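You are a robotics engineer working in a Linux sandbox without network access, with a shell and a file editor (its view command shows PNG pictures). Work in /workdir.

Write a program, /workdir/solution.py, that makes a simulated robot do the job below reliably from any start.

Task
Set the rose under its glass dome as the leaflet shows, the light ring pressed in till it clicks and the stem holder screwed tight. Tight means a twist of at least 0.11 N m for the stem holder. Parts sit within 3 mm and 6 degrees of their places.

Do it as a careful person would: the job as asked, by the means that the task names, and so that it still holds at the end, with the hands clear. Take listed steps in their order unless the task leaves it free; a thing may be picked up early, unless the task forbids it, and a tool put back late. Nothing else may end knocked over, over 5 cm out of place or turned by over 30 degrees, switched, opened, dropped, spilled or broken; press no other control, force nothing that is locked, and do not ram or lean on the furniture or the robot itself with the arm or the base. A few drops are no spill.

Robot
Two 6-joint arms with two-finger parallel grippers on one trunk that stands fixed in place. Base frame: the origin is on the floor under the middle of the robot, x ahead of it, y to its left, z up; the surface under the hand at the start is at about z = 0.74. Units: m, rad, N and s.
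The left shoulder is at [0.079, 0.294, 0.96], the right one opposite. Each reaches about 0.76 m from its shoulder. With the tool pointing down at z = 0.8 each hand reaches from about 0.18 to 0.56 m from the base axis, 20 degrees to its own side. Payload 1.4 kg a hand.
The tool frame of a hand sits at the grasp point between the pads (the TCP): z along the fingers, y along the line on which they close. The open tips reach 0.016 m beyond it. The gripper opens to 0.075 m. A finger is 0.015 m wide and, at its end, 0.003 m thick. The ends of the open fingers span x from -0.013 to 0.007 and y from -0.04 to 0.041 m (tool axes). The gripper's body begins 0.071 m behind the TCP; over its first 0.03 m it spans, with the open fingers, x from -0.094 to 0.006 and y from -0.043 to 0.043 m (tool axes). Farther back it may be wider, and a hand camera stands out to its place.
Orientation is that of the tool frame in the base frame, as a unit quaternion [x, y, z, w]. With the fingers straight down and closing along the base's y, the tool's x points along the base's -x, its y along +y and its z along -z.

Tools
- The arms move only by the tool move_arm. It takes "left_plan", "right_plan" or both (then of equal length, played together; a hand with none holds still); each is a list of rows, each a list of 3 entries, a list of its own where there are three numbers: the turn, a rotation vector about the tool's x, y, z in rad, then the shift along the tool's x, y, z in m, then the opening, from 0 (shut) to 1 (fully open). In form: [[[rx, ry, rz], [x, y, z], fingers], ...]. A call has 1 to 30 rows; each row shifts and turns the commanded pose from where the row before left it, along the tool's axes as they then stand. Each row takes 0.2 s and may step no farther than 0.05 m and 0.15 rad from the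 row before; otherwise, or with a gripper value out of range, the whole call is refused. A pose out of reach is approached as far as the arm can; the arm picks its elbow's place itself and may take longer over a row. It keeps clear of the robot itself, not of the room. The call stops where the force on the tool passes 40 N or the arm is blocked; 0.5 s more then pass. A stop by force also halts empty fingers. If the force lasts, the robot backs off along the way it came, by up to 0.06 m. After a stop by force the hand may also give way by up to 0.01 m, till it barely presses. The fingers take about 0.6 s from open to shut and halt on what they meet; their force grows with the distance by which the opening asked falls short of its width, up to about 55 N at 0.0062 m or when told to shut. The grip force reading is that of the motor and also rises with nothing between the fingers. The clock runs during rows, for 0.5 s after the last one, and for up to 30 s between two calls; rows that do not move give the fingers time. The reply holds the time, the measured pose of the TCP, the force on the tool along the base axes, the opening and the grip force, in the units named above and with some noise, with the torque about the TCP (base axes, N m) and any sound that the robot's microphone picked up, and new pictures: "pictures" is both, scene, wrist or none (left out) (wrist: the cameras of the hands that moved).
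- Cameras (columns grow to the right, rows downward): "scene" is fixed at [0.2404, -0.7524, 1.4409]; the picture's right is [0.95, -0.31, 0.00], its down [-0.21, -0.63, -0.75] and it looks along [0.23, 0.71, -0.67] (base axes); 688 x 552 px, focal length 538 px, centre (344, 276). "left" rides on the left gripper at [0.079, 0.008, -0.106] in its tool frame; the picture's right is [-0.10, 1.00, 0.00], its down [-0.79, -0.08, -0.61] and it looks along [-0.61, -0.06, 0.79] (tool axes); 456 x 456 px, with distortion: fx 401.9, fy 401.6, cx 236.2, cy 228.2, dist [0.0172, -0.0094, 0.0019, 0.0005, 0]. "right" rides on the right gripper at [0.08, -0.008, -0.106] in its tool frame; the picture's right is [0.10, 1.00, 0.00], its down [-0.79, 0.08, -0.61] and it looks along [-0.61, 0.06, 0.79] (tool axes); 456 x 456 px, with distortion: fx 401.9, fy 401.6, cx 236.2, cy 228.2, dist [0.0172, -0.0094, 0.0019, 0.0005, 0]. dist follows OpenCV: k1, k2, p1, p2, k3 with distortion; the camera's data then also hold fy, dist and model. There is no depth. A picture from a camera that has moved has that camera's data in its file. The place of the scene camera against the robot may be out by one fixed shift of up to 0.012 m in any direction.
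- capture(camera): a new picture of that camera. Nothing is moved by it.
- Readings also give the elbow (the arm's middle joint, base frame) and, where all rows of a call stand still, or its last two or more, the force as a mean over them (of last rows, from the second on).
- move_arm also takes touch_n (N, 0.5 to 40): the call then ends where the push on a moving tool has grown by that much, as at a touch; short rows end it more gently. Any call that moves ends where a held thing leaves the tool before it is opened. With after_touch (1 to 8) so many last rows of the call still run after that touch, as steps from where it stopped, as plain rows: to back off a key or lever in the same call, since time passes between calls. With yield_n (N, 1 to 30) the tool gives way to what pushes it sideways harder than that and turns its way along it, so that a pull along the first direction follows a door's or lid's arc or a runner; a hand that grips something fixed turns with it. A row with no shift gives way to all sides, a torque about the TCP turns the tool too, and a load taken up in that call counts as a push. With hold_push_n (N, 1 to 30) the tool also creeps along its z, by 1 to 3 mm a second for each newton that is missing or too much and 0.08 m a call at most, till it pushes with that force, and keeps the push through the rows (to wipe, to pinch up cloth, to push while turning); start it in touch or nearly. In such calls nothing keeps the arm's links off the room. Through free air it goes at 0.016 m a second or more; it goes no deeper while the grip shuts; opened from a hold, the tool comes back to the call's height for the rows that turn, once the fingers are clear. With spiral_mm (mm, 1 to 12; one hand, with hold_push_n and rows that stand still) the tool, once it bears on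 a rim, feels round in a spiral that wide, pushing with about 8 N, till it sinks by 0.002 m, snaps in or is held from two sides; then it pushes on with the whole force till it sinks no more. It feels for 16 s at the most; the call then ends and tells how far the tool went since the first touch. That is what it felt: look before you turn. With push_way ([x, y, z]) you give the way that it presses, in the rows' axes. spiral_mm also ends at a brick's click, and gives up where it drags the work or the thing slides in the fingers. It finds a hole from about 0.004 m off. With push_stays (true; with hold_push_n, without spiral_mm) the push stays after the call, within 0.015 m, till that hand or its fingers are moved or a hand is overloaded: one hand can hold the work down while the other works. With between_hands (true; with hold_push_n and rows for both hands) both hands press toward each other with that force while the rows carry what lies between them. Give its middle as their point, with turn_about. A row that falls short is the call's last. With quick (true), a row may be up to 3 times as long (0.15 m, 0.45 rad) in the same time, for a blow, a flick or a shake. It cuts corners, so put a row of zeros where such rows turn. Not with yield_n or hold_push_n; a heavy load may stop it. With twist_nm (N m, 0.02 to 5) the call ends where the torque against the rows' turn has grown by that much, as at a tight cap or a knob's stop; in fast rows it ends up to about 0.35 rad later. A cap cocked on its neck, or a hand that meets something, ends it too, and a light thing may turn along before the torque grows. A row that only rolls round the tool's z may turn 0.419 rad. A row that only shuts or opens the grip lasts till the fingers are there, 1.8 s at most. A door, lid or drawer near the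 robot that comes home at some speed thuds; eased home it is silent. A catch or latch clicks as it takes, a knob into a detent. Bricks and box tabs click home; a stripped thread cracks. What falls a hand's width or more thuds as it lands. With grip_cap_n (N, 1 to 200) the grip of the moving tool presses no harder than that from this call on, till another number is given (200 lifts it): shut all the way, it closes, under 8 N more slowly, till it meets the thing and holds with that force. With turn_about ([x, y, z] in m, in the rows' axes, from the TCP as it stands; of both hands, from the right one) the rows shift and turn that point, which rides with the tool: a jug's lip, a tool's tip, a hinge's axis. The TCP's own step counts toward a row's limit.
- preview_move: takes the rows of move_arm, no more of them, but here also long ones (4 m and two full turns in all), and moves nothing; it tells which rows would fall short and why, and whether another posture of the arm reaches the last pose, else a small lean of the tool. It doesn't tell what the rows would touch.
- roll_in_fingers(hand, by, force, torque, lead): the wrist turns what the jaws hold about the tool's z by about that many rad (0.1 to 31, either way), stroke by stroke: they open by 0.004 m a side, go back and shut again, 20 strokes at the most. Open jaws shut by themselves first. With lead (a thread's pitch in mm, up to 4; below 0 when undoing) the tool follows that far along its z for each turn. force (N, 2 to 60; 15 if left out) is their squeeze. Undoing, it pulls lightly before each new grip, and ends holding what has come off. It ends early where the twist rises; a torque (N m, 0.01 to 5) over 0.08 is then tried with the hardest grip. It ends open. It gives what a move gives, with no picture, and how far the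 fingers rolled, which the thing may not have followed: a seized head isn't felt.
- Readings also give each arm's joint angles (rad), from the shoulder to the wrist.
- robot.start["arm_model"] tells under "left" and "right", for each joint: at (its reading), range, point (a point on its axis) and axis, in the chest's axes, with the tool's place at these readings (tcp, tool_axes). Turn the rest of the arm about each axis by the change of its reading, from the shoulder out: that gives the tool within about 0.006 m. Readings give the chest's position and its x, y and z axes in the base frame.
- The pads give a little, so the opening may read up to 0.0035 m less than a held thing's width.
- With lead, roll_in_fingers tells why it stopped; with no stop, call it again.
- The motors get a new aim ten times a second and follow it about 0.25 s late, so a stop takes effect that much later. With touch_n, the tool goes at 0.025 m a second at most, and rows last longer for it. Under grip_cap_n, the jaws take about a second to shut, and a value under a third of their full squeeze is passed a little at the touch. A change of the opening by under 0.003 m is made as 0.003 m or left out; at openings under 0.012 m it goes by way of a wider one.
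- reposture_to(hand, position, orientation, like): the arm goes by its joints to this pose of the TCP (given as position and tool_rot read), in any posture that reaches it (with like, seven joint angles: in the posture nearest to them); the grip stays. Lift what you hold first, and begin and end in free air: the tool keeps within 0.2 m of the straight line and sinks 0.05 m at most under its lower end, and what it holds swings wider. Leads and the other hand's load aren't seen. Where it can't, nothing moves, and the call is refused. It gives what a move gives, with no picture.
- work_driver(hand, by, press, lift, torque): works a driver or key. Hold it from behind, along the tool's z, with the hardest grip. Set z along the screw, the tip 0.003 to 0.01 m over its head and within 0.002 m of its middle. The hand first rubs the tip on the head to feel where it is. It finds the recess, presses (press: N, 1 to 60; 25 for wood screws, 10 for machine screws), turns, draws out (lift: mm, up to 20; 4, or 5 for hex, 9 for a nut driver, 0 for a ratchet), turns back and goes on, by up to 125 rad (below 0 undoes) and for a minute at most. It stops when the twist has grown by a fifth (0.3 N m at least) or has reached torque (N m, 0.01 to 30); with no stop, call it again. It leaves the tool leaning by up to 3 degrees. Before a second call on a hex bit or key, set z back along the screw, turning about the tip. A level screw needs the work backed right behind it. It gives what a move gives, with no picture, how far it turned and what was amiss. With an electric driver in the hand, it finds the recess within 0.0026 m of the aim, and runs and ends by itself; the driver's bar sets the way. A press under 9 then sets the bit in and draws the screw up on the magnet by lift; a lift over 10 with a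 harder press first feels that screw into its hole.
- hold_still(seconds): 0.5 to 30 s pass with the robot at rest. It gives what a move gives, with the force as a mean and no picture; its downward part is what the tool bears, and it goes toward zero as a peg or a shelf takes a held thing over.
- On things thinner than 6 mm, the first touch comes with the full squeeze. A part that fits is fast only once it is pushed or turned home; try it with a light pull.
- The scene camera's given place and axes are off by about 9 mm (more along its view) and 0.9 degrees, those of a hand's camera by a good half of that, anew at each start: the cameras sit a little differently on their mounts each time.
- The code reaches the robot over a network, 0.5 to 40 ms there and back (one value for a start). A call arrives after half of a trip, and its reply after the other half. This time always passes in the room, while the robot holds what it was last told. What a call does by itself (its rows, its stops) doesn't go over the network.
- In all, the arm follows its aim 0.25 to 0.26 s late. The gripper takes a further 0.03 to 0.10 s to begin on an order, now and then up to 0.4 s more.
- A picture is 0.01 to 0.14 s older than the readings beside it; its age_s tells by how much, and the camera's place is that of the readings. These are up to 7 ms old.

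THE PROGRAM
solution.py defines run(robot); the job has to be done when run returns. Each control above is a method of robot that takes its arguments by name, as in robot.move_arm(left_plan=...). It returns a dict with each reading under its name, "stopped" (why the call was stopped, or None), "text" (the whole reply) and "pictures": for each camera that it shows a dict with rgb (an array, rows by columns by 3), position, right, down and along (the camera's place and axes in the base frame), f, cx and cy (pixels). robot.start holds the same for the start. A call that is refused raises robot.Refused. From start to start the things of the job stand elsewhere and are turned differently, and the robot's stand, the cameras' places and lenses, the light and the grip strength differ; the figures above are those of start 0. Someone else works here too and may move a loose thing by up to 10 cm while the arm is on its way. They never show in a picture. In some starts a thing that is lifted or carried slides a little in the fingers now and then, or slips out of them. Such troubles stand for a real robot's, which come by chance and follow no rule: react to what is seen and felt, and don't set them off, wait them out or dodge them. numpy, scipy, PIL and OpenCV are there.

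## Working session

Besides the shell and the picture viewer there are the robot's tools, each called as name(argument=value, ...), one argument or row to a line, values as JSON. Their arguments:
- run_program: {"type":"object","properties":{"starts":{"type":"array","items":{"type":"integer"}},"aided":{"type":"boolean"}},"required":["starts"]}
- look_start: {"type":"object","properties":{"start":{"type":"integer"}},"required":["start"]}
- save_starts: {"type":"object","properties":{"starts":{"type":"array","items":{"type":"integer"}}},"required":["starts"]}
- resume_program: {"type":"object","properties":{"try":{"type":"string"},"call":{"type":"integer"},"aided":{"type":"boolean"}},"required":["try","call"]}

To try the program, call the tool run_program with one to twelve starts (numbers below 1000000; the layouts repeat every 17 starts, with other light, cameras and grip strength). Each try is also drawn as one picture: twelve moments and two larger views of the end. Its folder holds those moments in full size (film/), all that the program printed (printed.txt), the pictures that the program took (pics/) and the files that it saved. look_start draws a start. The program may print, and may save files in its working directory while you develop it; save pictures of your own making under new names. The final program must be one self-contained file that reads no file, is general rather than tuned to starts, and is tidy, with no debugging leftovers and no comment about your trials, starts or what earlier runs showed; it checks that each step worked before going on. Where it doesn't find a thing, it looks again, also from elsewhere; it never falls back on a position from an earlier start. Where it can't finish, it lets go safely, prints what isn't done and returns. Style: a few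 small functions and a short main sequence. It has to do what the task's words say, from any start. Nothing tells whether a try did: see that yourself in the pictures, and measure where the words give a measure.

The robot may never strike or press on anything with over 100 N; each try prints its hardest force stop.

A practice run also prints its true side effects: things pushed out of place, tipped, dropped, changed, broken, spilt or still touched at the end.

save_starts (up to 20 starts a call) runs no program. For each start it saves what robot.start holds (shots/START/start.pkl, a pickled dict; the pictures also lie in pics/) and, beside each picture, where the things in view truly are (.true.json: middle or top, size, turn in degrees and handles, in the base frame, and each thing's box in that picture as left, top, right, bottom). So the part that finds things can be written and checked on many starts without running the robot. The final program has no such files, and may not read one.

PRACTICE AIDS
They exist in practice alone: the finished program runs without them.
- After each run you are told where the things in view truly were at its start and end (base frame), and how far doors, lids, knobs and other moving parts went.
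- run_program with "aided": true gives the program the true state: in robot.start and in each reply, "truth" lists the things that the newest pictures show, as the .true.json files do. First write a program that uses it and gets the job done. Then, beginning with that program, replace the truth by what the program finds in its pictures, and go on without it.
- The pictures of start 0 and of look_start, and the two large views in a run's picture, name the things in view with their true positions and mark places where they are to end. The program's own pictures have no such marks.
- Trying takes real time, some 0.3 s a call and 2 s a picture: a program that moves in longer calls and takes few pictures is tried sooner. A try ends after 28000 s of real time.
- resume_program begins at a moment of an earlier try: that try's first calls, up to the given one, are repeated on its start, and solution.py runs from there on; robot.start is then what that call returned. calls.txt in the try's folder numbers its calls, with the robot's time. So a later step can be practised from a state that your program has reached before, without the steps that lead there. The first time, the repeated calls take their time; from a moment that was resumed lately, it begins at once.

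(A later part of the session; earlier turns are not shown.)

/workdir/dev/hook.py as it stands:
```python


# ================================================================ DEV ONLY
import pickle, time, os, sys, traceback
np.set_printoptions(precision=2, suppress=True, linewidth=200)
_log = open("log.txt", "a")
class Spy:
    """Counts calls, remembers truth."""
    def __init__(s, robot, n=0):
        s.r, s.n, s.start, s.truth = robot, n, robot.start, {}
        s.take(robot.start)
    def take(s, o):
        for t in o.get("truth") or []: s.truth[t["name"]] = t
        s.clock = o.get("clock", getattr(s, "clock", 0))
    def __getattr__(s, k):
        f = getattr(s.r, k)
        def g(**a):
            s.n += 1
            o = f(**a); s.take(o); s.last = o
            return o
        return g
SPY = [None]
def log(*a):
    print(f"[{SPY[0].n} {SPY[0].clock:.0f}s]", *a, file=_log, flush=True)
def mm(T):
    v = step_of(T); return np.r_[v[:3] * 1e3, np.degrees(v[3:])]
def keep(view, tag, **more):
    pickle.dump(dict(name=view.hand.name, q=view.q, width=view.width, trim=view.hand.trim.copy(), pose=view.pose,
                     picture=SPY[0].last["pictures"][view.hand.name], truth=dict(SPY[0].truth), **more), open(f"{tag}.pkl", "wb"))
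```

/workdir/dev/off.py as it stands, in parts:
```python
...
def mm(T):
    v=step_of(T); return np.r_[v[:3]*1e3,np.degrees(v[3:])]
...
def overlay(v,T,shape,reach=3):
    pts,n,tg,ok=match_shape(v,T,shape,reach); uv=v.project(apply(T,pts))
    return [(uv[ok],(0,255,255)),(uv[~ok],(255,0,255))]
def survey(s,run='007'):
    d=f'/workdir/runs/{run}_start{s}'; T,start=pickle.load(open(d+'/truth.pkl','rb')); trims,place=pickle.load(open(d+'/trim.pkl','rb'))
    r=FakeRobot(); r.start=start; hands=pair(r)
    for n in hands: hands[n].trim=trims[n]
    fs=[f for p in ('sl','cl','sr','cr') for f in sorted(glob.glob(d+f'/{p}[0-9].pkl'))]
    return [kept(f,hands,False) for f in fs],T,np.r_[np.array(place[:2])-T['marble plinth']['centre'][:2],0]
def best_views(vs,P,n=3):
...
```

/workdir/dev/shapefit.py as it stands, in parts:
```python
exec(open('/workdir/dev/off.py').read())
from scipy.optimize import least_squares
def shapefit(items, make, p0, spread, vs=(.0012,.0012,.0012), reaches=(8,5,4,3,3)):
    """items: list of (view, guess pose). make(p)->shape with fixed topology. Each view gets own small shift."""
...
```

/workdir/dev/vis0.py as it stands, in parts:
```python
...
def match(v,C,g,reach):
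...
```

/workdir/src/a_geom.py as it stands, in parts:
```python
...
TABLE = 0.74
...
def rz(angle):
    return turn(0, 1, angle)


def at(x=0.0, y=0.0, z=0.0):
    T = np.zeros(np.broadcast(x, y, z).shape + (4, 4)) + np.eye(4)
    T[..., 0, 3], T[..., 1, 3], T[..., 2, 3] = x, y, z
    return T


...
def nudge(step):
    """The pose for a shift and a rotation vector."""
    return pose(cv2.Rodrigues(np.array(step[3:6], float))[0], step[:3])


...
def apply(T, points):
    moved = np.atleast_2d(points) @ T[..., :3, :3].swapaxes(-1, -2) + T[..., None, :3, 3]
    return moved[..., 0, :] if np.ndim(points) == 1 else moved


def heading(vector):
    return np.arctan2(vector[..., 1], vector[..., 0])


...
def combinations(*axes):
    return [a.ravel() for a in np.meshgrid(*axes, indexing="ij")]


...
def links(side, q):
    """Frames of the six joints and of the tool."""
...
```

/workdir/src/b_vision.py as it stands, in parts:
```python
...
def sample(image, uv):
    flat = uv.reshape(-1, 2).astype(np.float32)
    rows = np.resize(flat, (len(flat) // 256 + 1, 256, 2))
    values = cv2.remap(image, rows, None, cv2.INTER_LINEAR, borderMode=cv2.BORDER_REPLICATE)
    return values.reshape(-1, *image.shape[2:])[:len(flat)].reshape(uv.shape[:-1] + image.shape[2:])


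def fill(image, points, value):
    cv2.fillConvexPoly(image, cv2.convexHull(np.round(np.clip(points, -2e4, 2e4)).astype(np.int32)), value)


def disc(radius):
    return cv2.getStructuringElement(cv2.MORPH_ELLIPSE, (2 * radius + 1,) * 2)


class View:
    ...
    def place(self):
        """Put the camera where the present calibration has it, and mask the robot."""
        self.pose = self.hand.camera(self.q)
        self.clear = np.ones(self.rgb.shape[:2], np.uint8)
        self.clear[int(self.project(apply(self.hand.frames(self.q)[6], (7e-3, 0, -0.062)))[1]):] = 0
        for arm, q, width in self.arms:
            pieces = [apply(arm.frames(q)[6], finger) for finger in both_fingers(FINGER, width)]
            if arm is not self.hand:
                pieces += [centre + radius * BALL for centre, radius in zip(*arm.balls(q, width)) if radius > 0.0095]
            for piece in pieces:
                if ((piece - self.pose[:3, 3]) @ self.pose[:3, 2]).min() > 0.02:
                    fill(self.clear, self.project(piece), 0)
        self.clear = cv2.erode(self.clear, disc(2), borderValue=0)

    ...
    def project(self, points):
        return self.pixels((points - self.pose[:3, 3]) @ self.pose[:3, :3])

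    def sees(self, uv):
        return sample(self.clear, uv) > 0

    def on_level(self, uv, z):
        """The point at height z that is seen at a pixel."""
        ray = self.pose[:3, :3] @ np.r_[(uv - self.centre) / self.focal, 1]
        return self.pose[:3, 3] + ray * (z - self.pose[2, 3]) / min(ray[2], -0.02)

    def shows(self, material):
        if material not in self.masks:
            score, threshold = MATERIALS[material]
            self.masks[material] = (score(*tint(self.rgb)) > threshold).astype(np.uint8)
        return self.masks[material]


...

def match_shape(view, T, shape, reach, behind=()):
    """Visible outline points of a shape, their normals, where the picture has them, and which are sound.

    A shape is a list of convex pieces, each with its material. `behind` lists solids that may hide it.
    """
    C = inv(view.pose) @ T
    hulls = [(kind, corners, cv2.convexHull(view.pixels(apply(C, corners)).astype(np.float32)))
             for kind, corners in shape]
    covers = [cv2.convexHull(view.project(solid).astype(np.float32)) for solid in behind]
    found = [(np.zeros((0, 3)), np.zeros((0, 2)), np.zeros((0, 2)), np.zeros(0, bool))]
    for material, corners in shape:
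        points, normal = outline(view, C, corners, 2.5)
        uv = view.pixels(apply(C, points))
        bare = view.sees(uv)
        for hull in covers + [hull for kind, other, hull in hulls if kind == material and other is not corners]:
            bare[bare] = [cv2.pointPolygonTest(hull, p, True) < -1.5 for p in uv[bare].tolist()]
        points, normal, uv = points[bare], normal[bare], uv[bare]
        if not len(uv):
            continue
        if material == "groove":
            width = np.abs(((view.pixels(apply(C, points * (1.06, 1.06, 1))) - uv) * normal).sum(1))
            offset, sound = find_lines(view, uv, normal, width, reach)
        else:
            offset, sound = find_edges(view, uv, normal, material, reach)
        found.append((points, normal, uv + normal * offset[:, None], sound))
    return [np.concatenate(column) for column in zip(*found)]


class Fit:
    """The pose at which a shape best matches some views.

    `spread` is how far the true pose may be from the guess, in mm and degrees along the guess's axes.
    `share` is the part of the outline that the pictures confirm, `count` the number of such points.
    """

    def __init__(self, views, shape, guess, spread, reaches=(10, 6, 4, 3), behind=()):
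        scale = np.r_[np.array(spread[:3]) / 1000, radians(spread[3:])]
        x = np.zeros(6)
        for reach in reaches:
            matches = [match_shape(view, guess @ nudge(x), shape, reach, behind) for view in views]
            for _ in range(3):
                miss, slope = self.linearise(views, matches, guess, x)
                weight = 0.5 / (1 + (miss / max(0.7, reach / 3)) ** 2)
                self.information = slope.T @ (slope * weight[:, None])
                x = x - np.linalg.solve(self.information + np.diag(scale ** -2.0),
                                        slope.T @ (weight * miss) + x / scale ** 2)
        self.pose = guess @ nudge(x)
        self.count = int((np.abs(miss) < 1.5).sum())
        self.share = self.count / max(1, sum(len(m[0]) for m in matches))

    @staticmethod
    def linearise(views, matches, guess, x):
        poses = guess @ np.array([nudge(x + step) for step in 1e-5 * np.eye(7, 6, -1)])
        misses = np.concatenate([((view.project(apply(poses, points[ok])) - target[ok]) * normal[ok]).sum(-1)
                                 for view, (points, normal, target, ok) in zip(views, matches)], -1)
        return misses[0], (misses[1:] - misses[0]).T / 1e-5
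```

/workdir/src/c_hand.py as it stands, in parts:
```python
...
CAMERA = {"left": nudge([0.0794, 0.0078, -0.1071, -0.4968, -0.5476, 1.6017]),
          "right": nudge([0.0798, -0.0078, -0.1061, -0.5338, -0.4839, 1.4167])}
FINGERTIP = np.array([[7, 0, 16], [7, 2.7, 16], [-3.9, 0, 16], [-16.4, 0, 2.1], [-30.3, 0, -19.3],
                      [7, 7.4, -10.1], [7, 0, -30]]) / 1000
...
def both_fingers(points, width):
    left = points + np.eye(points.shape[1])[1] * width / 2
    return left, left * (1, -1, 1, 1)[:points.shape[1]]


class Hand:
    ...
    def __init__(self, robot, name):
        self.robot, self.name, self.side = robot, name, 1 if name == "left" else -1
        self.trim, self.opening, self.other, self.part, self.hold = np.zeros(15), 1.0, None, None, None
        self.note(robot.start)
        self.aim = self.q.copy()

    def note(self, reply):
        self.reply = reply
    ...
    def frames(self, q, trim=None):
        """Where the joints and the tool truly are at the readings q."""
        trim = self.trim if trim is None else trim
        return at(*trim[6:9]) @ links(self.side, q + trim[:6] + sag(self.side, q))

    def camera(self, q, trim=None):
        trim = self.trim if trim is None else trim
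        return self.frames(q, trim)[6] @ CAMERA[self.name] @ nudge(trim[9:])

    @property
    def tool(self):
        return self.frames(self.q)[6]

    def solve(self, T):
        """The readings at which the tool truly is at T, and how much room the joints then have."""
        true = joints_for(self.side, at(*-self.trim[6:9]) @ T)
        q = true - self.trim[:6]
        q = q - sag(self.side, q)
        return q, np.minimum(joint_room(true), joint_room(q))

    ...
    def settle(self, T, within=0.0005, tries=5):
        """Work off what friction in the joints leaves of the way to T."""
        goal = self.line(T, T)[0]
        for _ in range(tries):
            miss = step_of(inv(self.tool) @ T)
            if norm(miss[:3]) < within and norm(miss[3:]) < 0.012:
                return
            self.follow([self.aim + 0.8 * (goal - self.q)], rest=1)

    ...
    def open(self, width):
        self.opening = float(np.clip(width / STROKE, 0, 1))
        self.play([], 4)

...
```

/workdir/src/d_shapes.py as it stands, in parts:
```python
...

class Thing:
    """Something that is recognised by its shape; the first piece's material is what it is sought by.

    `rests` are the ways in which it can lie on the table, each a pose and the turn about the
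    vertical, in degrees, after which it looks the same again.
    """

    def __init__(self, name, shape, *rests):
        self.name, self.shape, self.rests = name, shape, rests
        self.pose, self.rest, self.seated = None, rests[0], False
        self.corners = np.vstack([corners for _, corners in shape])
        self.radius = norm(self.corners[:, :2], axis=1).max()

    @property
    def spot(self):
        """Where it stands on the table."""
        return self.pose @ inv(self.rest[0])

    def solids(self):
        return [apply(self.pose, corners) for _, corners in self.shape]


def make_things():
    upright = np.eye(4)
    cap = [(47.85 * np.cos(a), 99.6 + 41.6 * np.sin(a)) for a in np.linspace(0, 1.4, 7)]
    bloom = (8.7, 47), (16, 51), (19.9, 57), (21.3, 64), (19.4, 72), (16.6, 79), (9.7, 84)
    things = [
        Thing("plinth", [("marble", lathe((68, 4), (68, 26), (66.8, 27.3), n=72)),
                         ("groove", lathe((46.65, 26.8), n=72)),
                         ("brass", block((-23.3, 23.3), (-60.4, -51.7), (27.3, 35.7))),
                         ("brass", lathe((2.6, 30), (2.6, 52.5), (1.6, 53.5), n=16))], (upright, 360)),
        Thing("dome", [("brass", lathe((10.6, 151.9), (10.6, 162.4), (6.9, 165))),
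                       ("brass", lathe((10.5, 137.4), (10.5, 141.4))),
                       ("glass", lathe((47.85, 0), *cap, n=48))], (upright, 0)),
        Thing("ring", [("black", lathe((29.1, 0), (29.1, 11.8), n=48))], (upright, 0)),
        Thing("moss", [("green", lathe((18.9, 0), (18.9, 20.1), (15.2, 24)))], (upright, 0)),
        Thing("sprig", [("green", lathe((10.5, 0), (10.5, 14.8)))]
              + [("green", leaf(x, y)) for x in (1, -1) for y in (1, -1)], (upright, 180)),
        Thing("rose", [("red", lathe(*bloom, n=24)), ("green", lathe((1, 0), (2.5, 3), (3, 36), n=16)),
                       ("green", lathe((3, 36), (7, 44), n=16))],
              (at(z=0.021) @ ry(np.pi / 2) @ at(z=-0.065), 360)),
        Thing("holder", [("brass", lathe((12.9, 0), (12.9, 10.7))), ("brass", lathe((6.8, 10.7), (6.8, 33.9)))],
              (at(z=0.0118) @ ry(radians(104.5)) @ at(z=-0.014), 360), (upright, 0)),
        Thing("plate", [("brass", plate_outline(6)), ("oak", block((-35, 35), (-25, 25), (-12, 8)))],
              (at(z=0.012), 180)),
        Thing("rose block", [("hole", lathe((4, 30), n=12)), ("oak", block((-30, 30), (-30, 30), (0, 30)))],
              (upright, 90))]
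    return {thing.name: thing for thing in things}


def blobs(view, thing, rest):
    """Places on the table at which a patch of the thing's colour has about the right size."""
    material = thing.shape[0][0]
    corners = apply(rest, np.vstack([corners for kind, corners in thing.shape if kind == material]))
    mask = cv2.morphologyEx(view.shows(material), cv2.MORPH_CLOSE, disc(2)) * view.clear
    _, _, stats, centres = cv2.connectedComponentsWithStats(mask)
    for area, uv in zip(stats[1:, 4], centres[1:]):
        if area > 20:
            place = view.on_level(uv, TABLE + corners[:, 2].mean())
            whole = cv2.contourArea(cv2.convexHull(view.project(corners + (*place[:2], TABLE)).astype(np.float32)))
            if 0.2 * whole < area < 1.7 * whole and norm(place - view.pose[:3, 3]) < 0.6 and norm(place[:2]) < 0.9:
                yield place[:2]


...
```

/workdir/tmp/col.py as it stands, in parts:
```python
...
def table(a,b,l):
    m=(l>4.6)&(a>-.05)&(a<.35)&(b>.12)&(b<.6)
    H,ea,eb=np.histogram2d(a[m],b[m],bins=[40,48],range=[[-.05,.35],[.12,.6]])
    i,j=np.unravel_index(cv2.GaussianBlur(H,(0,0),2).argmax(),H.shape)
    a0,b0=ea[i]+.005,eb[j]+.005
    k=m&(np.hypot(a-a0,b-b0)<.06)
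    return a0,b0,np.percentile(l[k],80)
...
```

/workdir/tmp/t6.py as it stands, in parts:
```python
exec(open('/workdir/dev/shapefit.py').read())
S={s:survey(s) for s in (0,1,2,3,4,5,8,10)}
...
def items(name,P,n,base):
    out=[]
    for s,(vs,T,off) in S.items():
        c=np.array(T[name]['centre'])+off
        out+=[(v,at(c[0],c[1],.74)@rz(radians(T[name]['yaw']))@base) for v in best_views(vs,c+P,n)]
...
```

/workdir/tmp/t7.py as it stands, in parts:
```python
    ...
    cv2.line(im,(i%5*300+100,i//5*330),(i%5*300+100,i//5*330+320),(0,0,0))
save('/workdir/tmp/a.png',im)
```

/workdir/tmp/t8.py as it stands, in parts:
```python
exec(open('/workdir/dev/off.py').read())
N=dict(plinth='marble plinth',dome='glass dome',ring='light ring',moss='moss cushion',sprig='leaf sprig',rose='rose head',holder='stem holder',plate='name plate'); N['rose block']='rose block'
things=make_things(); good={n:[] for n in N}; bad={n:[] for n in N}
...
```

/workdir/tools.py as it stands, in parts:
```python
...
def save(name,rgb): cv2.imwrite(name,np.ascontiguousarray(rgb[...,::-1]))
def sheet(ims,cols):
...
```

```bash
cd /workdir && python - <<'E'
s=open('src/d_shapes.py').read()
a=s.index('class Thing:'); b=s.index('def make_things')
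s=s[:a]+'''class Place:
    """A spot on the table where a thing may be, how sure that is, and the sightings of it."""

    def __init__(self, spot, rest, belief=0.0):
        self.spot, self.rest, self.belief, self.sightings = level(spot), rest, belief, []


class Thing:
    """Something that is recognised by its shape; the first piece's material is what it is sought by.

    `rests` are the ways in which it can lie on the table, each a pose and the turn about the
    vertical, in degrees, after which it looks the same again. A thing that is held or built in
    has a `carrier` and a pose `offset` from it.
    """

    def __init__(self, name, shape, *rests):
        self.name, self.shape, self.rests = name, shape, rests
        self.places, self.carrier, self.offset = [], None, None
        self.corners = np.vstack([corners for _, corners in shape])
        self.radius = norm(apply(rests[0][0], self.corners)[:, :2], axis=1).max()

    @property
    def place(self):
        return max(self.places, key=lambda place: place.belief, default=None)

    @property
    def pose(self):
        if self.carrier:
            return self.carrier.pose @ self.offset
        return self.place.spot @ self.place.rest[0] if self.places else None

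    def lying(self, rest):
        """The shape as it rests on the table."""
        return [(material, apply(rest[0], corners)) for material, corners in self.shape]

    def solids(self):
        return [apply(self.pose, corners) for _, corners in self.shape]


def level(T):
    """The pose on the table's top that lies under T and faces the same way."""
    return at(T[0, 3], T[1, 3], TABLE) @ rz(heading(T[:3, 0]))


'''+s[b:]
a=s.index('def blobs')
s=s[:a]+'''def blobs(view, shape):
    """Places on the table at which a patch of a shape's colour has about the right size."""
    material = shape[0][0]
    corners = np.vstack([corners for kind, corners in shape if kind == material])
    mask = cv2.morphologyEx(view.shows(material), cv2.MORPH_CLOSE, disc(2)) * view.clear
    _, _, stats, centres = cv2.connectedComponentsWithStats(mask)
    for area, uv in zip(stats[1:, 4], centres[1:]):
        if area > 20:
            point = view.on_level(uv, TABLE + corners[:, 2].mean())
            whole = cv2.contourArea(cv2.convexHull(view.project(corners + (*point[:2], TABLE)).astype(np.float32)))
            if 0.2 * whole < area < 1.7 * whole and norm(point - view.pose[:3, 3]) < 0.6 and norm(point[:2]) < 0.9:
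                yield point[:2]


def rough_spot(view, shape, point, radius, period):
    """The spot near a point at which the inside of a shape best falls on its colours."""
    shifts = np.linspace(-0.25, 0.25, 5) * radius
    x, y, yaw = combinations(shifts, shifts, radians(np.arange(0, max(period, 1), 10)))
    spots = at(point[0] + x, point[1] + y, TABLE) @ rz(yaw)
    score = -np.hypot(x, y)
    for material, corners in shape:
        if material not in ("groove", "glass"):
            inner = corners[::len(corners) // 20 + 1] * 0.8 + corners.mean(0) * 0.2
            uv = view.project(apply(spots, inner))
            score = score + np.where(view.sees(uv), sample(view.shows(material), uv), 0.4).mean(1)
    return spots[score.argmax()]


def track(view, thing, others, slack=2.0):
    """Weigh a thing's possible places by a view; the fit of the likeliest, if the view confirms it.

    slack is how far off the camera may be, in mm.
    """
    def fit_at(spot, rest):
        near = norm(spot[:2, 3] - view.pose[:2, 3])
        hiding = [solid for other in others if other.name != "dome" for solid in other.solids()
                  if norm(solid[:, :2].mean(0) - view.pose[:2, 3]) < near or other.carrier is thing]
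        spread = (10 + slack, 10 + slack, slack, slack / 4, slack / 4, 12 if rest[1] else 0.01)
        return Fit([view], thing.lying(rest), spot, spread, (14, 10, 6, 4, 3), hiding)

    def confirms(fit):
        return fit.share > 0.55 and fit.count > 20 and fit.whole > 0.3

    fits = {place: fit_at(place.spot, place.rest) for place in thing.places}
    for rest in thing.rests:
        shape = thing.lying(rest)
        for point in blobs(view, shape):
            taken = [(other.pose, other.radius * 0.8) for other in others]
            taken += [(fit.pose, thing.radius) for fit in fits.values() if confirms(fit) and fit.share > 0.7]
            if all(norm(T[:2, 3] - point) > radius for T, radius in taken):
                fit = fit_at(rough_spot(view, shape, point, thing.radius, rest[1]), rest)
                if confirms(fit):
                    same = [place for place in fits if place.rest is rest and alike(place, fit.pose, slack)]
                    fits[same[0] if same else Place(fit.pose, rest)] = fit
    for place, fit in fits.items():
        if confirms(fit):
            place.belief = min(place.belief + fit.count * fit.share ** 3, 300)
            place.sightings.append(Sighting(view, fit, thing.radius))
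        elif fit.whole > 0.6:
            place.belief *= 0.25 if fit.share < 0.4 else 0.7
    thing.places = [place for place in fits if place.belief > 3]
    return fits[thing.place] if thing.places and confirms(fits[thing.place]) else None


def alike(place, spot, slack):
    """Whether a spot is the same as a place, but for the error of the camera."""
    period = radians(place.rest[1] or 1)
    turned = (heading(spot[:3, 0]) - heading(place.spot[:3, 0]) + period / 2) % period - period / 2
    return norm(spot[:2, 3] - place.spot[:2, 3]) < 0.014 + slack * 0.002 and abs(turned) < 0.3


'''
open('src/d_shapes.py','w').write(s)

s=open('src/b_vision.py').read()
s=s.replace('''    found = [(np.zeros((0, 3)), np.zeros((0, 2)), np.zeros((0, 2)), np.zeros(0, bool))]
''','''    found, total = [(np.zeros((0, 3)), np.zeros((0, 2)), np.zeros((0, 2)), np.zeros(0, bool))], 1
''')
s=s.replace('''        bare = view.sees(uv)
        for hull in covers + [hull for kind, other, hull in hulls if kind == material and other is not corners]:
            bare[bare] = [cv2.pointPolygonTest(hull, p, True) < -1.5 for p in uv[bare].tolist()]
''','''        bare = outside(uv, [hull for kind, other, hull in hulls if kind == material and other is not corners])
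        total += bare.sum()
        bare &= view.sees(uv)
        bare[bare] = outside(uv[bare], covers)
''')
s=s.replace('''    return [np.concatenate(column) for column in zip(*found)]
''','''    return [np.concatenate(column) for column in zip(*found)] + [total]
''')
s=s.replace('''def match_shape(view, T, shape, reach, behind=()):
    """Visible outline points of a shape, their normals, where the picture has them, and which are sound.
''','''def outside(uv, hulls):
    """Which pixels lie clear of some convex polygons."""
    clear = np.ones(len(uv), bool)
    for hull in hulls:
        near = ((uv > hull.min((0, 1)) - 2) & (uv < hull.max((0, 1)) + 2)).all(1) & clear
        clear[near] = [cv2.pointPolygonTest(hull, p, True) < -1.5 for p in uv[near].tolist()]
    return clear


def match_shape(view, T, shape, reach, behind=()):
    """A shape's visible outline points, their normals, where the picture has them, which of them
    are sound, and how many points the whole outline has.
''')
a=s.index('class Fit:')
s=s[:a]+'''class Fit:
    """The pose at which a shape best matches some views.

    `spread` is how far the true pose may be from the guess, in mm and degrees along the guess's axes.
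    `whole` is the part of the outline that is in sight, `share` the part of that which the pictures
    confirm, `count` the number of such points. `free` is the pose with little regard to the guess.
    """

    def __init__(self, views, shape, guess, spread, reaches=(10, 6, 4, 3), behind=()):
        prior = np.diag(np.r_[np.array(spread[:3]) / 1000, radians(spread[3:])] ** -2.0)
        x = np.zeros(6)
        for reach in reaches:
            matches = [match_shape(view, guess @ nudge(x), shape, reach, behind) for view in views]
            for _ in range(3):
                miss, slope = self.linearise(views, matches, guess, x)
                weight = 0.5 / (1 + (miss / max(0.7, reach / 3)) ** 2)
                self.information, pull = slope.T @ (slope * weight[:, None]), slope.T @ (weight * miss)
                self.free = guess @ nudge(x - np.linalg.solve(self.information + prior / 9, pull + prior @ x / 9))
                x = x - np.linalg.solve(self.information + prior, pull + prior @ x)
            if not len(miss):
                break
        visible = sum(len(match[0]) for match in matches)
        self.pose, self.count = guess @ nudge(x), int((np.abs(miss) < 1.5).sum())
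        self.share, self.whole = self.count / max(1, visible), visible / sum(match[4] for match in matches)

    @staticmethod
    def linearise(views, matches, guess, x):
        poses = guess @ np.array([nudge(x + step) for step in 1e-5 * np.eye(7, 6, -1)])
        misses = np.concatenate([((view.project(apply(poses, points[ok])) - target[ok]) * normal[ok]).sum(-1)
                                 for view, (points, normal, target, ok, _) in zip(views, matches)], -1)
        return misses[0], (misses[1:] - misses[0]).T / 1e-5


'''
s=s.replace('''    C = inv(view.pose) @ T
    hulls =''','''    C = inv(view.pose) @ T
    shape = shape if C[2, 3] > 0.05 else []
    hulls =''')
open('src/b_vision.py','w').write(s)
s=open('src/c_hand.py').read()
s=s.replace("self.trim, self.opening, self.other, self.part, self.hold = np.zeros(15), 1.0, None, None, None","self.trim, self.opening, self.other, self.load, self.finger_sights = np.zeros(15), 1.0, None, None, []")
s=s.replace("        self.aim = self.q.copy()\n\n    def note","        self.aim = self.first = self.q\n\n    def note")
s=s.replace("def tool(self):","def pose(self):").replace("self.tool","self.pose")
open('src/c_hand.py','w').write(s)
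for f in ('dev/off.py','dev/shapefit.py'):
    s=open(f).read().replace("pts,n,tg,ok=match_shape","pts,n,tg,ok,_=match_shape"); open(f,'w').write(s)
E
cat > src/e_calib.py <<'E'
# ---------------------------------------------------------------- calibration

TRIM_SPREAD = np.r_[radians([1, 1, 1, 4, 3, 3]), 0.02, 0.02, 0.015, 0.004, 0.004, 0.005, radians([0.3] * 3)]


class Sighting:
    """A fitted pose in a camera's frame, with weights for how far it can be trusted."""

    def __init__(self, view, fit, radius):
        self.hand, self.q, self.seen = view.hand, view.q, inv(view.pose) @ fit.free
        ray = np.r_[inv(self.seen)[:3, 3], 0, 0, 0]
        floor = np.diag([0.0006] * 3 + [0.004] * 3) ** 2 + np.outer(ray, ray) * (norm(ray) / radius / 1500) ** 2
        self.weight = np.linalg.cholesky(inv(inv(fit.information + np.eye(6)) + floor)).T


def sight_fingers(view):
    """Note where the camera has the two fingertips."""
    view.clear[:] = 1
    shape = [("finger", tip) for tip in both_fingers(FINGERTIP, view.width)]
    fit = Fit([view], shape, view.hand.frames(view.q)[6], (5, 5, 5, 0.2, 0.2, 0.2), (30, 22, 14, 8, 5, 3, 3))
    if fit.count > 50:
        view.hand.finger_sights.append(Sighting(view, fit, 0.05))
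    view.place()


def weighted_misses(errors, sightings, periods=None):
    """Shift and turn of each of some poses, weighted as its sighting says."""
    if periods is not None:
        errors = errors @ rz(-np.round(heading(errors[:, :3, 0]) / periods) * periods)
    steps = np.c_[errors[:, :3, 3], Rotation.from_matrix(errors[:, :3, :3]).as_rotvec()]
    return np.einsum("nij,nj->ni", [sighting.weight for sighting in sightings], steps).ravel()


def calibrate(hands, places):
    """Find the trims of the hands, and the places, that best explain all sightings."""
    def misses(x):
        spots, out, priors = x[15 * len(hands):].reshape(-1, 3), [], []
        spots = at(spots[:, 0], spots[:, 1], TABLE) @ rz(spots[:, 2])
        for hand, trim in zip(hands, x[:15 * len(hands)].reshape(-1, 15)):
            pairs = [(k, s) for k, place in enumerate(places) for s in place.sightings if s.hand is hand]
            if pairs:
                index, sightings = map(list, zip(*pairs))
                seen = hand.camera(np.array([s.q for s in sightings]), trim) @ [s.seen for s in sightings]
                periods = radians([places[k].rest[1] or 1e-3 for k in index])
                out.append(weighted_misses(inv(seen) @ spots[index], sightings, periods))
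            if hand.finger_sights:
                seen = CAMERA[hand.name] @ nudge(trim[9:]) @ [s.seen for s in hand.finger_sights]
                out.append(weighted_misses(inv(seen), hand.finger_sights))
            drift = hand.frames(hand.first, trim)[6] - links(hand.side, hand.first)[6]
            priors += [trim / TRIM_SPREAD, drift[:3, 3] / 0.006]
        priors = np.concatenate(priors + [(x - start)[15 * len(hands):]])
        return np.concatenate(out + [priors]), len(priors)

    x = start = np.concatenate([hand.trim for hand in hands]
                               + [(*place.spot[:2, 3], heading(place.spot[:3, 0])) for place in places])
    for tolerance in (30, 6, 2.5):
        miss, firm = misses(x)
        slope = np.array([(misses(x + 1e-6 * e)[0] - miss) / 1e-6 for e in np.eye(len(x))]).T
        step = np.zeros(len(x))
        for _ in range(6):
            weight = 1 / (1 + ((miss + slope @ step) / tolerance) ** 2)
            weight[-firm:] = 1
            step = -np.linalg.solve(slope.T @ (slope * weight[:, None]), slope.T @ (weight * miss))
        x = x + step
    for hand, trim in zip(hands, x[:15 * len(hands)].reshape(-1, 15)):
        hand.trim = trim
    for place, (px, py, yaw) in zip(places, x[15 * len(hands):].reshape(-1, 3)):
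        place.spot = at(px, py, TABLE) @ rz(yaw)


E
cat > src/f_map.py <<'E'
# ---------------------------------------------------------------- obstacles

CELL, CORNER, CELLS = 0.003, np.array([0.0, -0.75]), (330, 500)
GROUND = np.stack(np.meshgrid(*[CORNER[k] + CELL * np.arange(CELLS[k]) for k in (0, 1)], indexing="ij"), -1)


def cells_of(points):
    """Column and row in the maps."""
    return ((points[..., :2] - CORNER) / CELL)[..., ::-1]


def read(image, points):
    column, row = np.moveaxis(np.round(cells_of(points)).astype(int), -1, 0)
    return image[..., np.clip(row, 0, CELLS[0] - 1), np.clip(column, 0, CELLS[1] - 1)]


def table_top(views):
    """Which cells lie on the table."""
    votes = np.zeros(CELLS)
    for view in views:
        uv = view.project(np.dstack([GROUND, np.full(CELLS, TABLE)]))
        votes += sample(view.shows("table") * view.clear, uv)
    bare = cv2.morphologyEx((votes > 0).astype(np.uint8), cv2.MORPH_OPEN, disc(4))
    _, labels, stats, _ = cv2.connectedComponentsWithStats(bare)
    top = np.zeros(CELLS, np.uint8)
    fill(top, np.argwhere(labels == 1 + stats[1:, 4].argmax())[:, ::-1], 1)
    return top


def clutter_heights(views, things, top):
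    """How high strange things stand on the table at the most, by carving away all that shows wood."""
    front = GROUND[top > 0][norm(GROUND[top > 0], axis=1).argmin()]
    region = np.zeros(CELLS, np.uint8)
    fill(region, cells_of(np.vstack([GROUND[top > 0], GROUND[top > 0] + 0.3 * front / norm(front)])), 1)
    ballots = []
    for view in views:
        known = np.zeros_like(view.clear)
        for solid in [solid for thing in things for solid in thing.solids()]:
            if ((solid - view.pose[:3, 3]) @ view.pose[:3, 2]).min() > 0.02:
                fill(known, view.project(solid), 1)
        ballots.append(np.where(view.shows("wood"), -2.5, np.where(cv2.dilate(known, disc(5)), -0.01, 1)) * view.clear)
    heights, solid = np.zeros(CELLS, np.float32), cv2.erode(region, disc(3)) > 0
    levels = (0.006, 0.02, 0.035, 0.05, 0.07, 0.09, 0.12, 0.15, 0.19, 0.23, 0.28)
    for height, above in zip(levels, levels[1:]):
        points = np.c_[GROUND[solid], np.full(solid.sum(), TABLE + height)]
        solid[solid] = sum(sample(ballot, view.project(points)) for view, ballot in zip(views, ballots)) >= 0
        solid = cv2.morphologyEx(solid.astype(np.uint8), cv2.MORPH_OPEN, disc(2)) > 0
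        heights[cv2.dilate(solid.astype(np.uint8), disc(1)) > 0] = TABLE + above
    return heights


class Obstacles:
    """A map of heights that tells how far points are from what stands on the table."""
    RINGS = (0, 1, 2, 3, 5, 7, 10, 14, 20, 28)

    def __init__(self, clutter, solids):
        heights = clutter.copy()
        heights[(GROUND[..., 0] < 0.165) & (np.abs(GROUND[..., 1]) < 0.42)] = 0.9
        for solid in solids:
            footprint = np.zeros(CELLS, np.uint8)
            fill(footprint, cells_of(solid), 1)
            heights = np.maximum(heights, footprint * np.float32(solid[:, 2].max()))
        layers = [heights]
        for grown in np.diff(self.RINGS):
            layers.append(cv2.dilate(layers[-1], disc(grown)))
        self.layers = np.array(layers)

    def distance(self, points):
        across = np.convolve(self.RINGS, (0.5, 0.5))[:-1] * CELL
        above = np.maximum(points[..., 2] - read(self.layers, points), 0)
        return np.minimum(np.hypot(across.reshape((-1,) + (1,) * (points.ndim - 1)), above).min(0), 0.09)


E
cat > tmp/t9.py <<'E'
exec(open('/workdir/dev/off.py').read())
N=dict(plinth='marble plinth',dome='glass dome',ring='light ring',moss='moss cushion',sprig='leaf sprig',rose='rose head',holder='stem holder',plate='name plate'); N['rose block']='rose block'
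ims=[]
for s in (0,1,2,3,4,5,7,8,10):
    vs,T,off=survey(s); t0=time.time(); hands=[vs[0].hand,vs[-1].hand]; things=make_things()
    for h in hands:
        h.trim=np.zeros(15); mine=[v for v in vs if v.hand is h]
        for v in mine: v.place()
        for v in mine[1:10:3]: sight_fingers(v)
        calibrate([h],[]); pl=make_things()['plinth']
        for v in mine: v.place(); track(v,pl,[],20)
        calibrate([h],[pl.place])
    t1=time.time()
    for v in vs:
        v.place()
        for th in things.values(): track(v,th,[o for o in things.values() if o is not th and o.places and o.place.belief>40])
    t2=time.time(); calibrate(hands,[th.place for th in things.values() if th.places]); t3=time.time()
    for v in vs: v.place()
    top=table_top(vs); cl=clutter_heights(vs,[t for t in things.values() if t.places],top)
    line=''
    for n,th in things.items():
        if not th.places: line+=f' {n}:NONE'; continue
        c=apply(th.pose,(0,0,{'rose':.0425,'holder':.017}.get(n,0)))
        line+=f' {n[:5]}:%d,%d(%d/%d)'%(*((c[:2]-T[N[n]]['centre'][:2])*1e3).round(),th.place.belief,sorted([0]+[p.belief for p in th.places])[-2])
    print(s,'%.0f %.0f %.0f %.0f'%(t1-t0,t2-t1,t3-t2,time.time()-t3),line)
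    O=Obstacles(cl,[x for t in things.values() if t.places for x in t.solids()])
    im=cv2.applyColorMap(np.clip((O.layers[0]-.72)*850,0,255).astype(np.uint8),cv2.COLORMAP_JET)[...,::-1].copy(); im[O.layers[0]==0]=0; im[(O.layers[0]==0)&(top>0)]=200
    ims.append(im[::-1,::-1][:290])
    pickle.dump(dict(trims=[h.trim for h in hands],top=top,clutter=cl,places={n:(t.place.spot,[r is t.place.rest for r in t.rests].index(True)) for n,t in things.items() if t.places}),open(f'/workdir/runs/007_start{s}/world.pkl','wb'))
save('/workdir/tmp/a.png',sheet(ims,3))
E
rm -f tmp/a.png; python tmp/t9.py
```

```text
0 1 4 0 1  plint:-1,-1(300/0) dome:1,-4(300/0) ring:0,-3(86/0) moss:-2,-2(300/0) sprig:-2,0(300/0) rose:1,-4(36/0) holde:-2,-3(300/0) plate:1,-5(231/0) rose :1,-5(192/0)
1 1 5 0 1  plint:-4,-5(300/300) dome:-2,-5(195/0) ring:-6,-3(300/0) moss:-3,-2(260/0) sprig:-4,-1(300/0) rose:-3,-3(41/5) holde:-5,-3(257/0) plate:-1,-5(20/0) rose :-2,-4(300/0)
2 2 5 0 1  plint:-2,-1(300/210) dome:-4,-4(300/0) ring:0,2(187/5) moss:-1,0(300/0) sprig:-2,0(300/0) rose:-3,-2(35/0) holde:-1,0(191/0) plate:NONE rose :-4,-1(210/8)
3 2 5 0 1  plint:-3,2(300/136) dome:-7,-1(300/0) ring:-2,4(237/5) moss:-2,0(300/0) sprig:-1,2(300/0) rose:-8,2(159/0) holde:-4,0(8/0) plate:-6,1(300/0) rose :-5,2(300/0)
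4 2 6 0 1  plint:-2,1(300/300) dome:-6,-1(300/0) ring:0,-1(207/57) moss:-3,4(300/0) sprig:-1,4(300/0) rose:-2,6(104/25) holde:1,3(77/0) plate:-6,2(297/0) rose :-5,3(300/0)
5 1 4 0 1  plint:-1,-2(300/0) dome:0,-3(300/0) ring:-2,-1(298/0) moss:-1,0(300/0) sprig:-1,-1(300/0) rose:NONE holde:0,-4(300/0) plate:0,-5(300/0) rose block:NONE
7 1 6 0 1  plint:0,2(300/300) dome:0,0(300/75) ring:-1,4(300/0) moss:-1,2(300/0) sprig:-2,5(300/0) rose:-2,2(69/0) holde:-1,1(300/0) plate:0,-1(270/0) rose :0,0(192/0)
8 1 5 0 1  plint:1,-1(300/0) dome:1,-2(300/0) ring:0,-1(142/0) moss:0,-1(300/0) sprig:0,-2(300/0) rose:-1,-1(110/0) holde:-1,-2(111/0) plate:0,-2(300/0) rose :1,-3(300/0)
10 1 5 0 1  plint:2,-2(300/300) dome:0,-3(300/0) ring:0,-2(80/0) moss:1,-2(300/0) sprig:-1,-1(168/0) rose:4,-3(294/0) holde:-2,-1(61/0) plate:2,-3(300/25) rose :1,-3(300/0)
```

```bash
cd /workdir && ls -la . src dev tmp && wc -l src/*.py dev/*.py && cat build.sh
```

```text
.:
total 84
drwxr-xr-x 10 agent agent  4096 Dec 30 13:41 .
drwxr-xr-x 22 root  root   4096 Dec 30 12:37 ..
drwxr-xr-x  2 agent agent  4096 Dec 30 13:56 __pycache__
-rwxr-xr-x  1 agent agent   178 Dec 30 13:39 build.sh
drwxr-xr-x  2 agent agent  4096 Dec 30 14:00 dev
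-rw-r--r--  1 agent agent  1069 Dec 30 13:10 kin0.py
drwxr-xr-x  2 agent agent  4096 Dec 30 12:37 pics
drwxr-xr-x 17 agent agent  4096 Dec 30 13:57 runs
drwxr-xr-x 19 agent agent  4096 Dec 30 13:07 shots
-rw-r--r--  1 agent agent 27304 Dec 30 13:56 solution.py
drwxr-xr-x  2 agent agent  4096 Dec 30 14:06 src
drwxr-xr-x  3 agent agent  4096 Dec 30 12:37 start0
drwxr-xr-x  2 agent agent  4096 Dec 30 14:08 tmp
-rw-r--r--  1 agent agent  1265 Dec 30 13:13 tools.py

dev:
total 52
drwxr-xr-x  2 agent agent 4096 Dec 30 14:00 .
drwxr-xr-x 10 agent agent 4096 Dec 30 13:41 ..
-rw-r--r--  1 agent agent 1610 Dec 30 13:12 base0.py
-rw-r--r--  1 agent agent 3139 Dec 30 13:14 base1.py
-rw-r--r--  1 agent agent 3937 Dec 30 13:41 exp1.py
-rw-r--r--  1 agent agent 4341 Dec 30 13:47 exp2.py
-rw-r--r--  1 agent agent 1839 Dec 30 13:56 exp3.py
-rw-r--r--  1 agent agent 1154 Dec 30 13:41 hook.py
-rw-r--r--  1 agent agent 2547 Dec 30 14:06 off.py
-rw-r--r--  1 agent agent 2102 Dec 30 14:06 shapefit.py
-rw-r--r--  1 agent agent 5763 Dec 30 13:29 vis0.py

src:
total 52
drwxr-xr-x  2 agent agent  4096 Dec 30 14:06 .
drwxr-xr-x 10 agent agent  4096 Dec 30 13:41 ..
-rw-r--r--  1 agent agent  5008 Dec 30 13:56 a_geom.py
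-rw-r--r--  1 agent agent 11691 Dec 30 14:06 b_vision.py
-rw-r--r--  1 agent agent  5910 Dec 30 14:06 c_hand.py
-rw-r--r--  1 agent agent  8012 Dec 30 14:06 d_shapes.py
-rw-r--r--  1 agent agent  3659 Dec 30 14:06 e_calib.py
-rw-r--r--  1 agent agent  3410 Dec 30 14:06 f_map.py

tmp:
total 10036
drwxr-xr-x  2 agent agent    4096 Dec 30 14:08 .
drwxr-xr-x 10 agent agent    4096 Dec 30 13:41 ..
-rw-r--r--  1 agent agent  119038 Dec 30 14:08 a.png
-rw-r--r--  1 agent agent 3253449 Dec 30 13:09 b.png
-rw-r--r--  1 agent agent 3514175 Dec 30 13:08 c.png
-rw-r--r--  1 agent agent    1605 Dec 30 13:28 col.py
-rw-r--r--  1 agent agent 3094635 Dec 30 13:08 d.png
-rw-r--r--  1 agent agent  212627 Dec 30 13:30 fit1.pkl
-rw-r--r--  1 agent agent    1957 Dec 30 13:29 fit1.py
-rw-r--r--  1 agent agent    1990 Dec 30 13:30 fit2.py
-rw-r--r--  1 agent agent    2334 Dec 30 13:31 fit3.py
-rw-r--r--  1 agent agent    2844 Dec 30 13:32 fit4.py
-rw-r--r--  1 agent agent     983 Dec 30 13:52 fr.py
-rw-r--r--  1 agent agent    1523 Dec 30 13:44 maps.py
-rw-r--r--  1 agent agent    1266 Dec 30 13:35 t1.py
-rw-r--r--  1 agent agent    1269 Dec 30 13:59 t2.py
-rw-r--r--  1 agent agent    1831 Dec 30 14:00 t3.py
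-rw-r--r--  1 agent agent     864 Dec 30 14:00 t4.py
-rw-r--r--  1 agent agent     613 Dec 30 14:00 t5.py
-rw-r--r--  1 agent agent    2302 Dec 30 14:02 t6.py
-rw-r--r--  1 agent agent    1526 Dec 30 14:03 t7.py
-rw-r--r--  1 agent agent    1004 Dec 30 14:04 t8.py
-rw-r--r--  1 agent agent    2026 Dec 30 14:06 t9.py
  156 src/a_geom.py
  233 src/b_vision.py
  126 src/c_hand.py
  156 src/d_shapes.py
   70 src/e_calib.py
   73 src/f_map.py
   36 dev/base0.py
   59 dev/base1.py
   61 dev/exp1.py
   66 dev/exp2.py
   29 dev/exp3.py
   29 dev/hook.py
   45 dev/off.py
   33 dev/shapefit.py
   94 dev/vis0.py
 1266 total
#!/bin/sh
# usage: build.sh [dev main]  -> solution.py
cd /workdir
cat src/*.py > solution.py
[ -n "$1" ] && cat dev/hook.py "$1" >> solution.py
python -m py_compile solution.py
```

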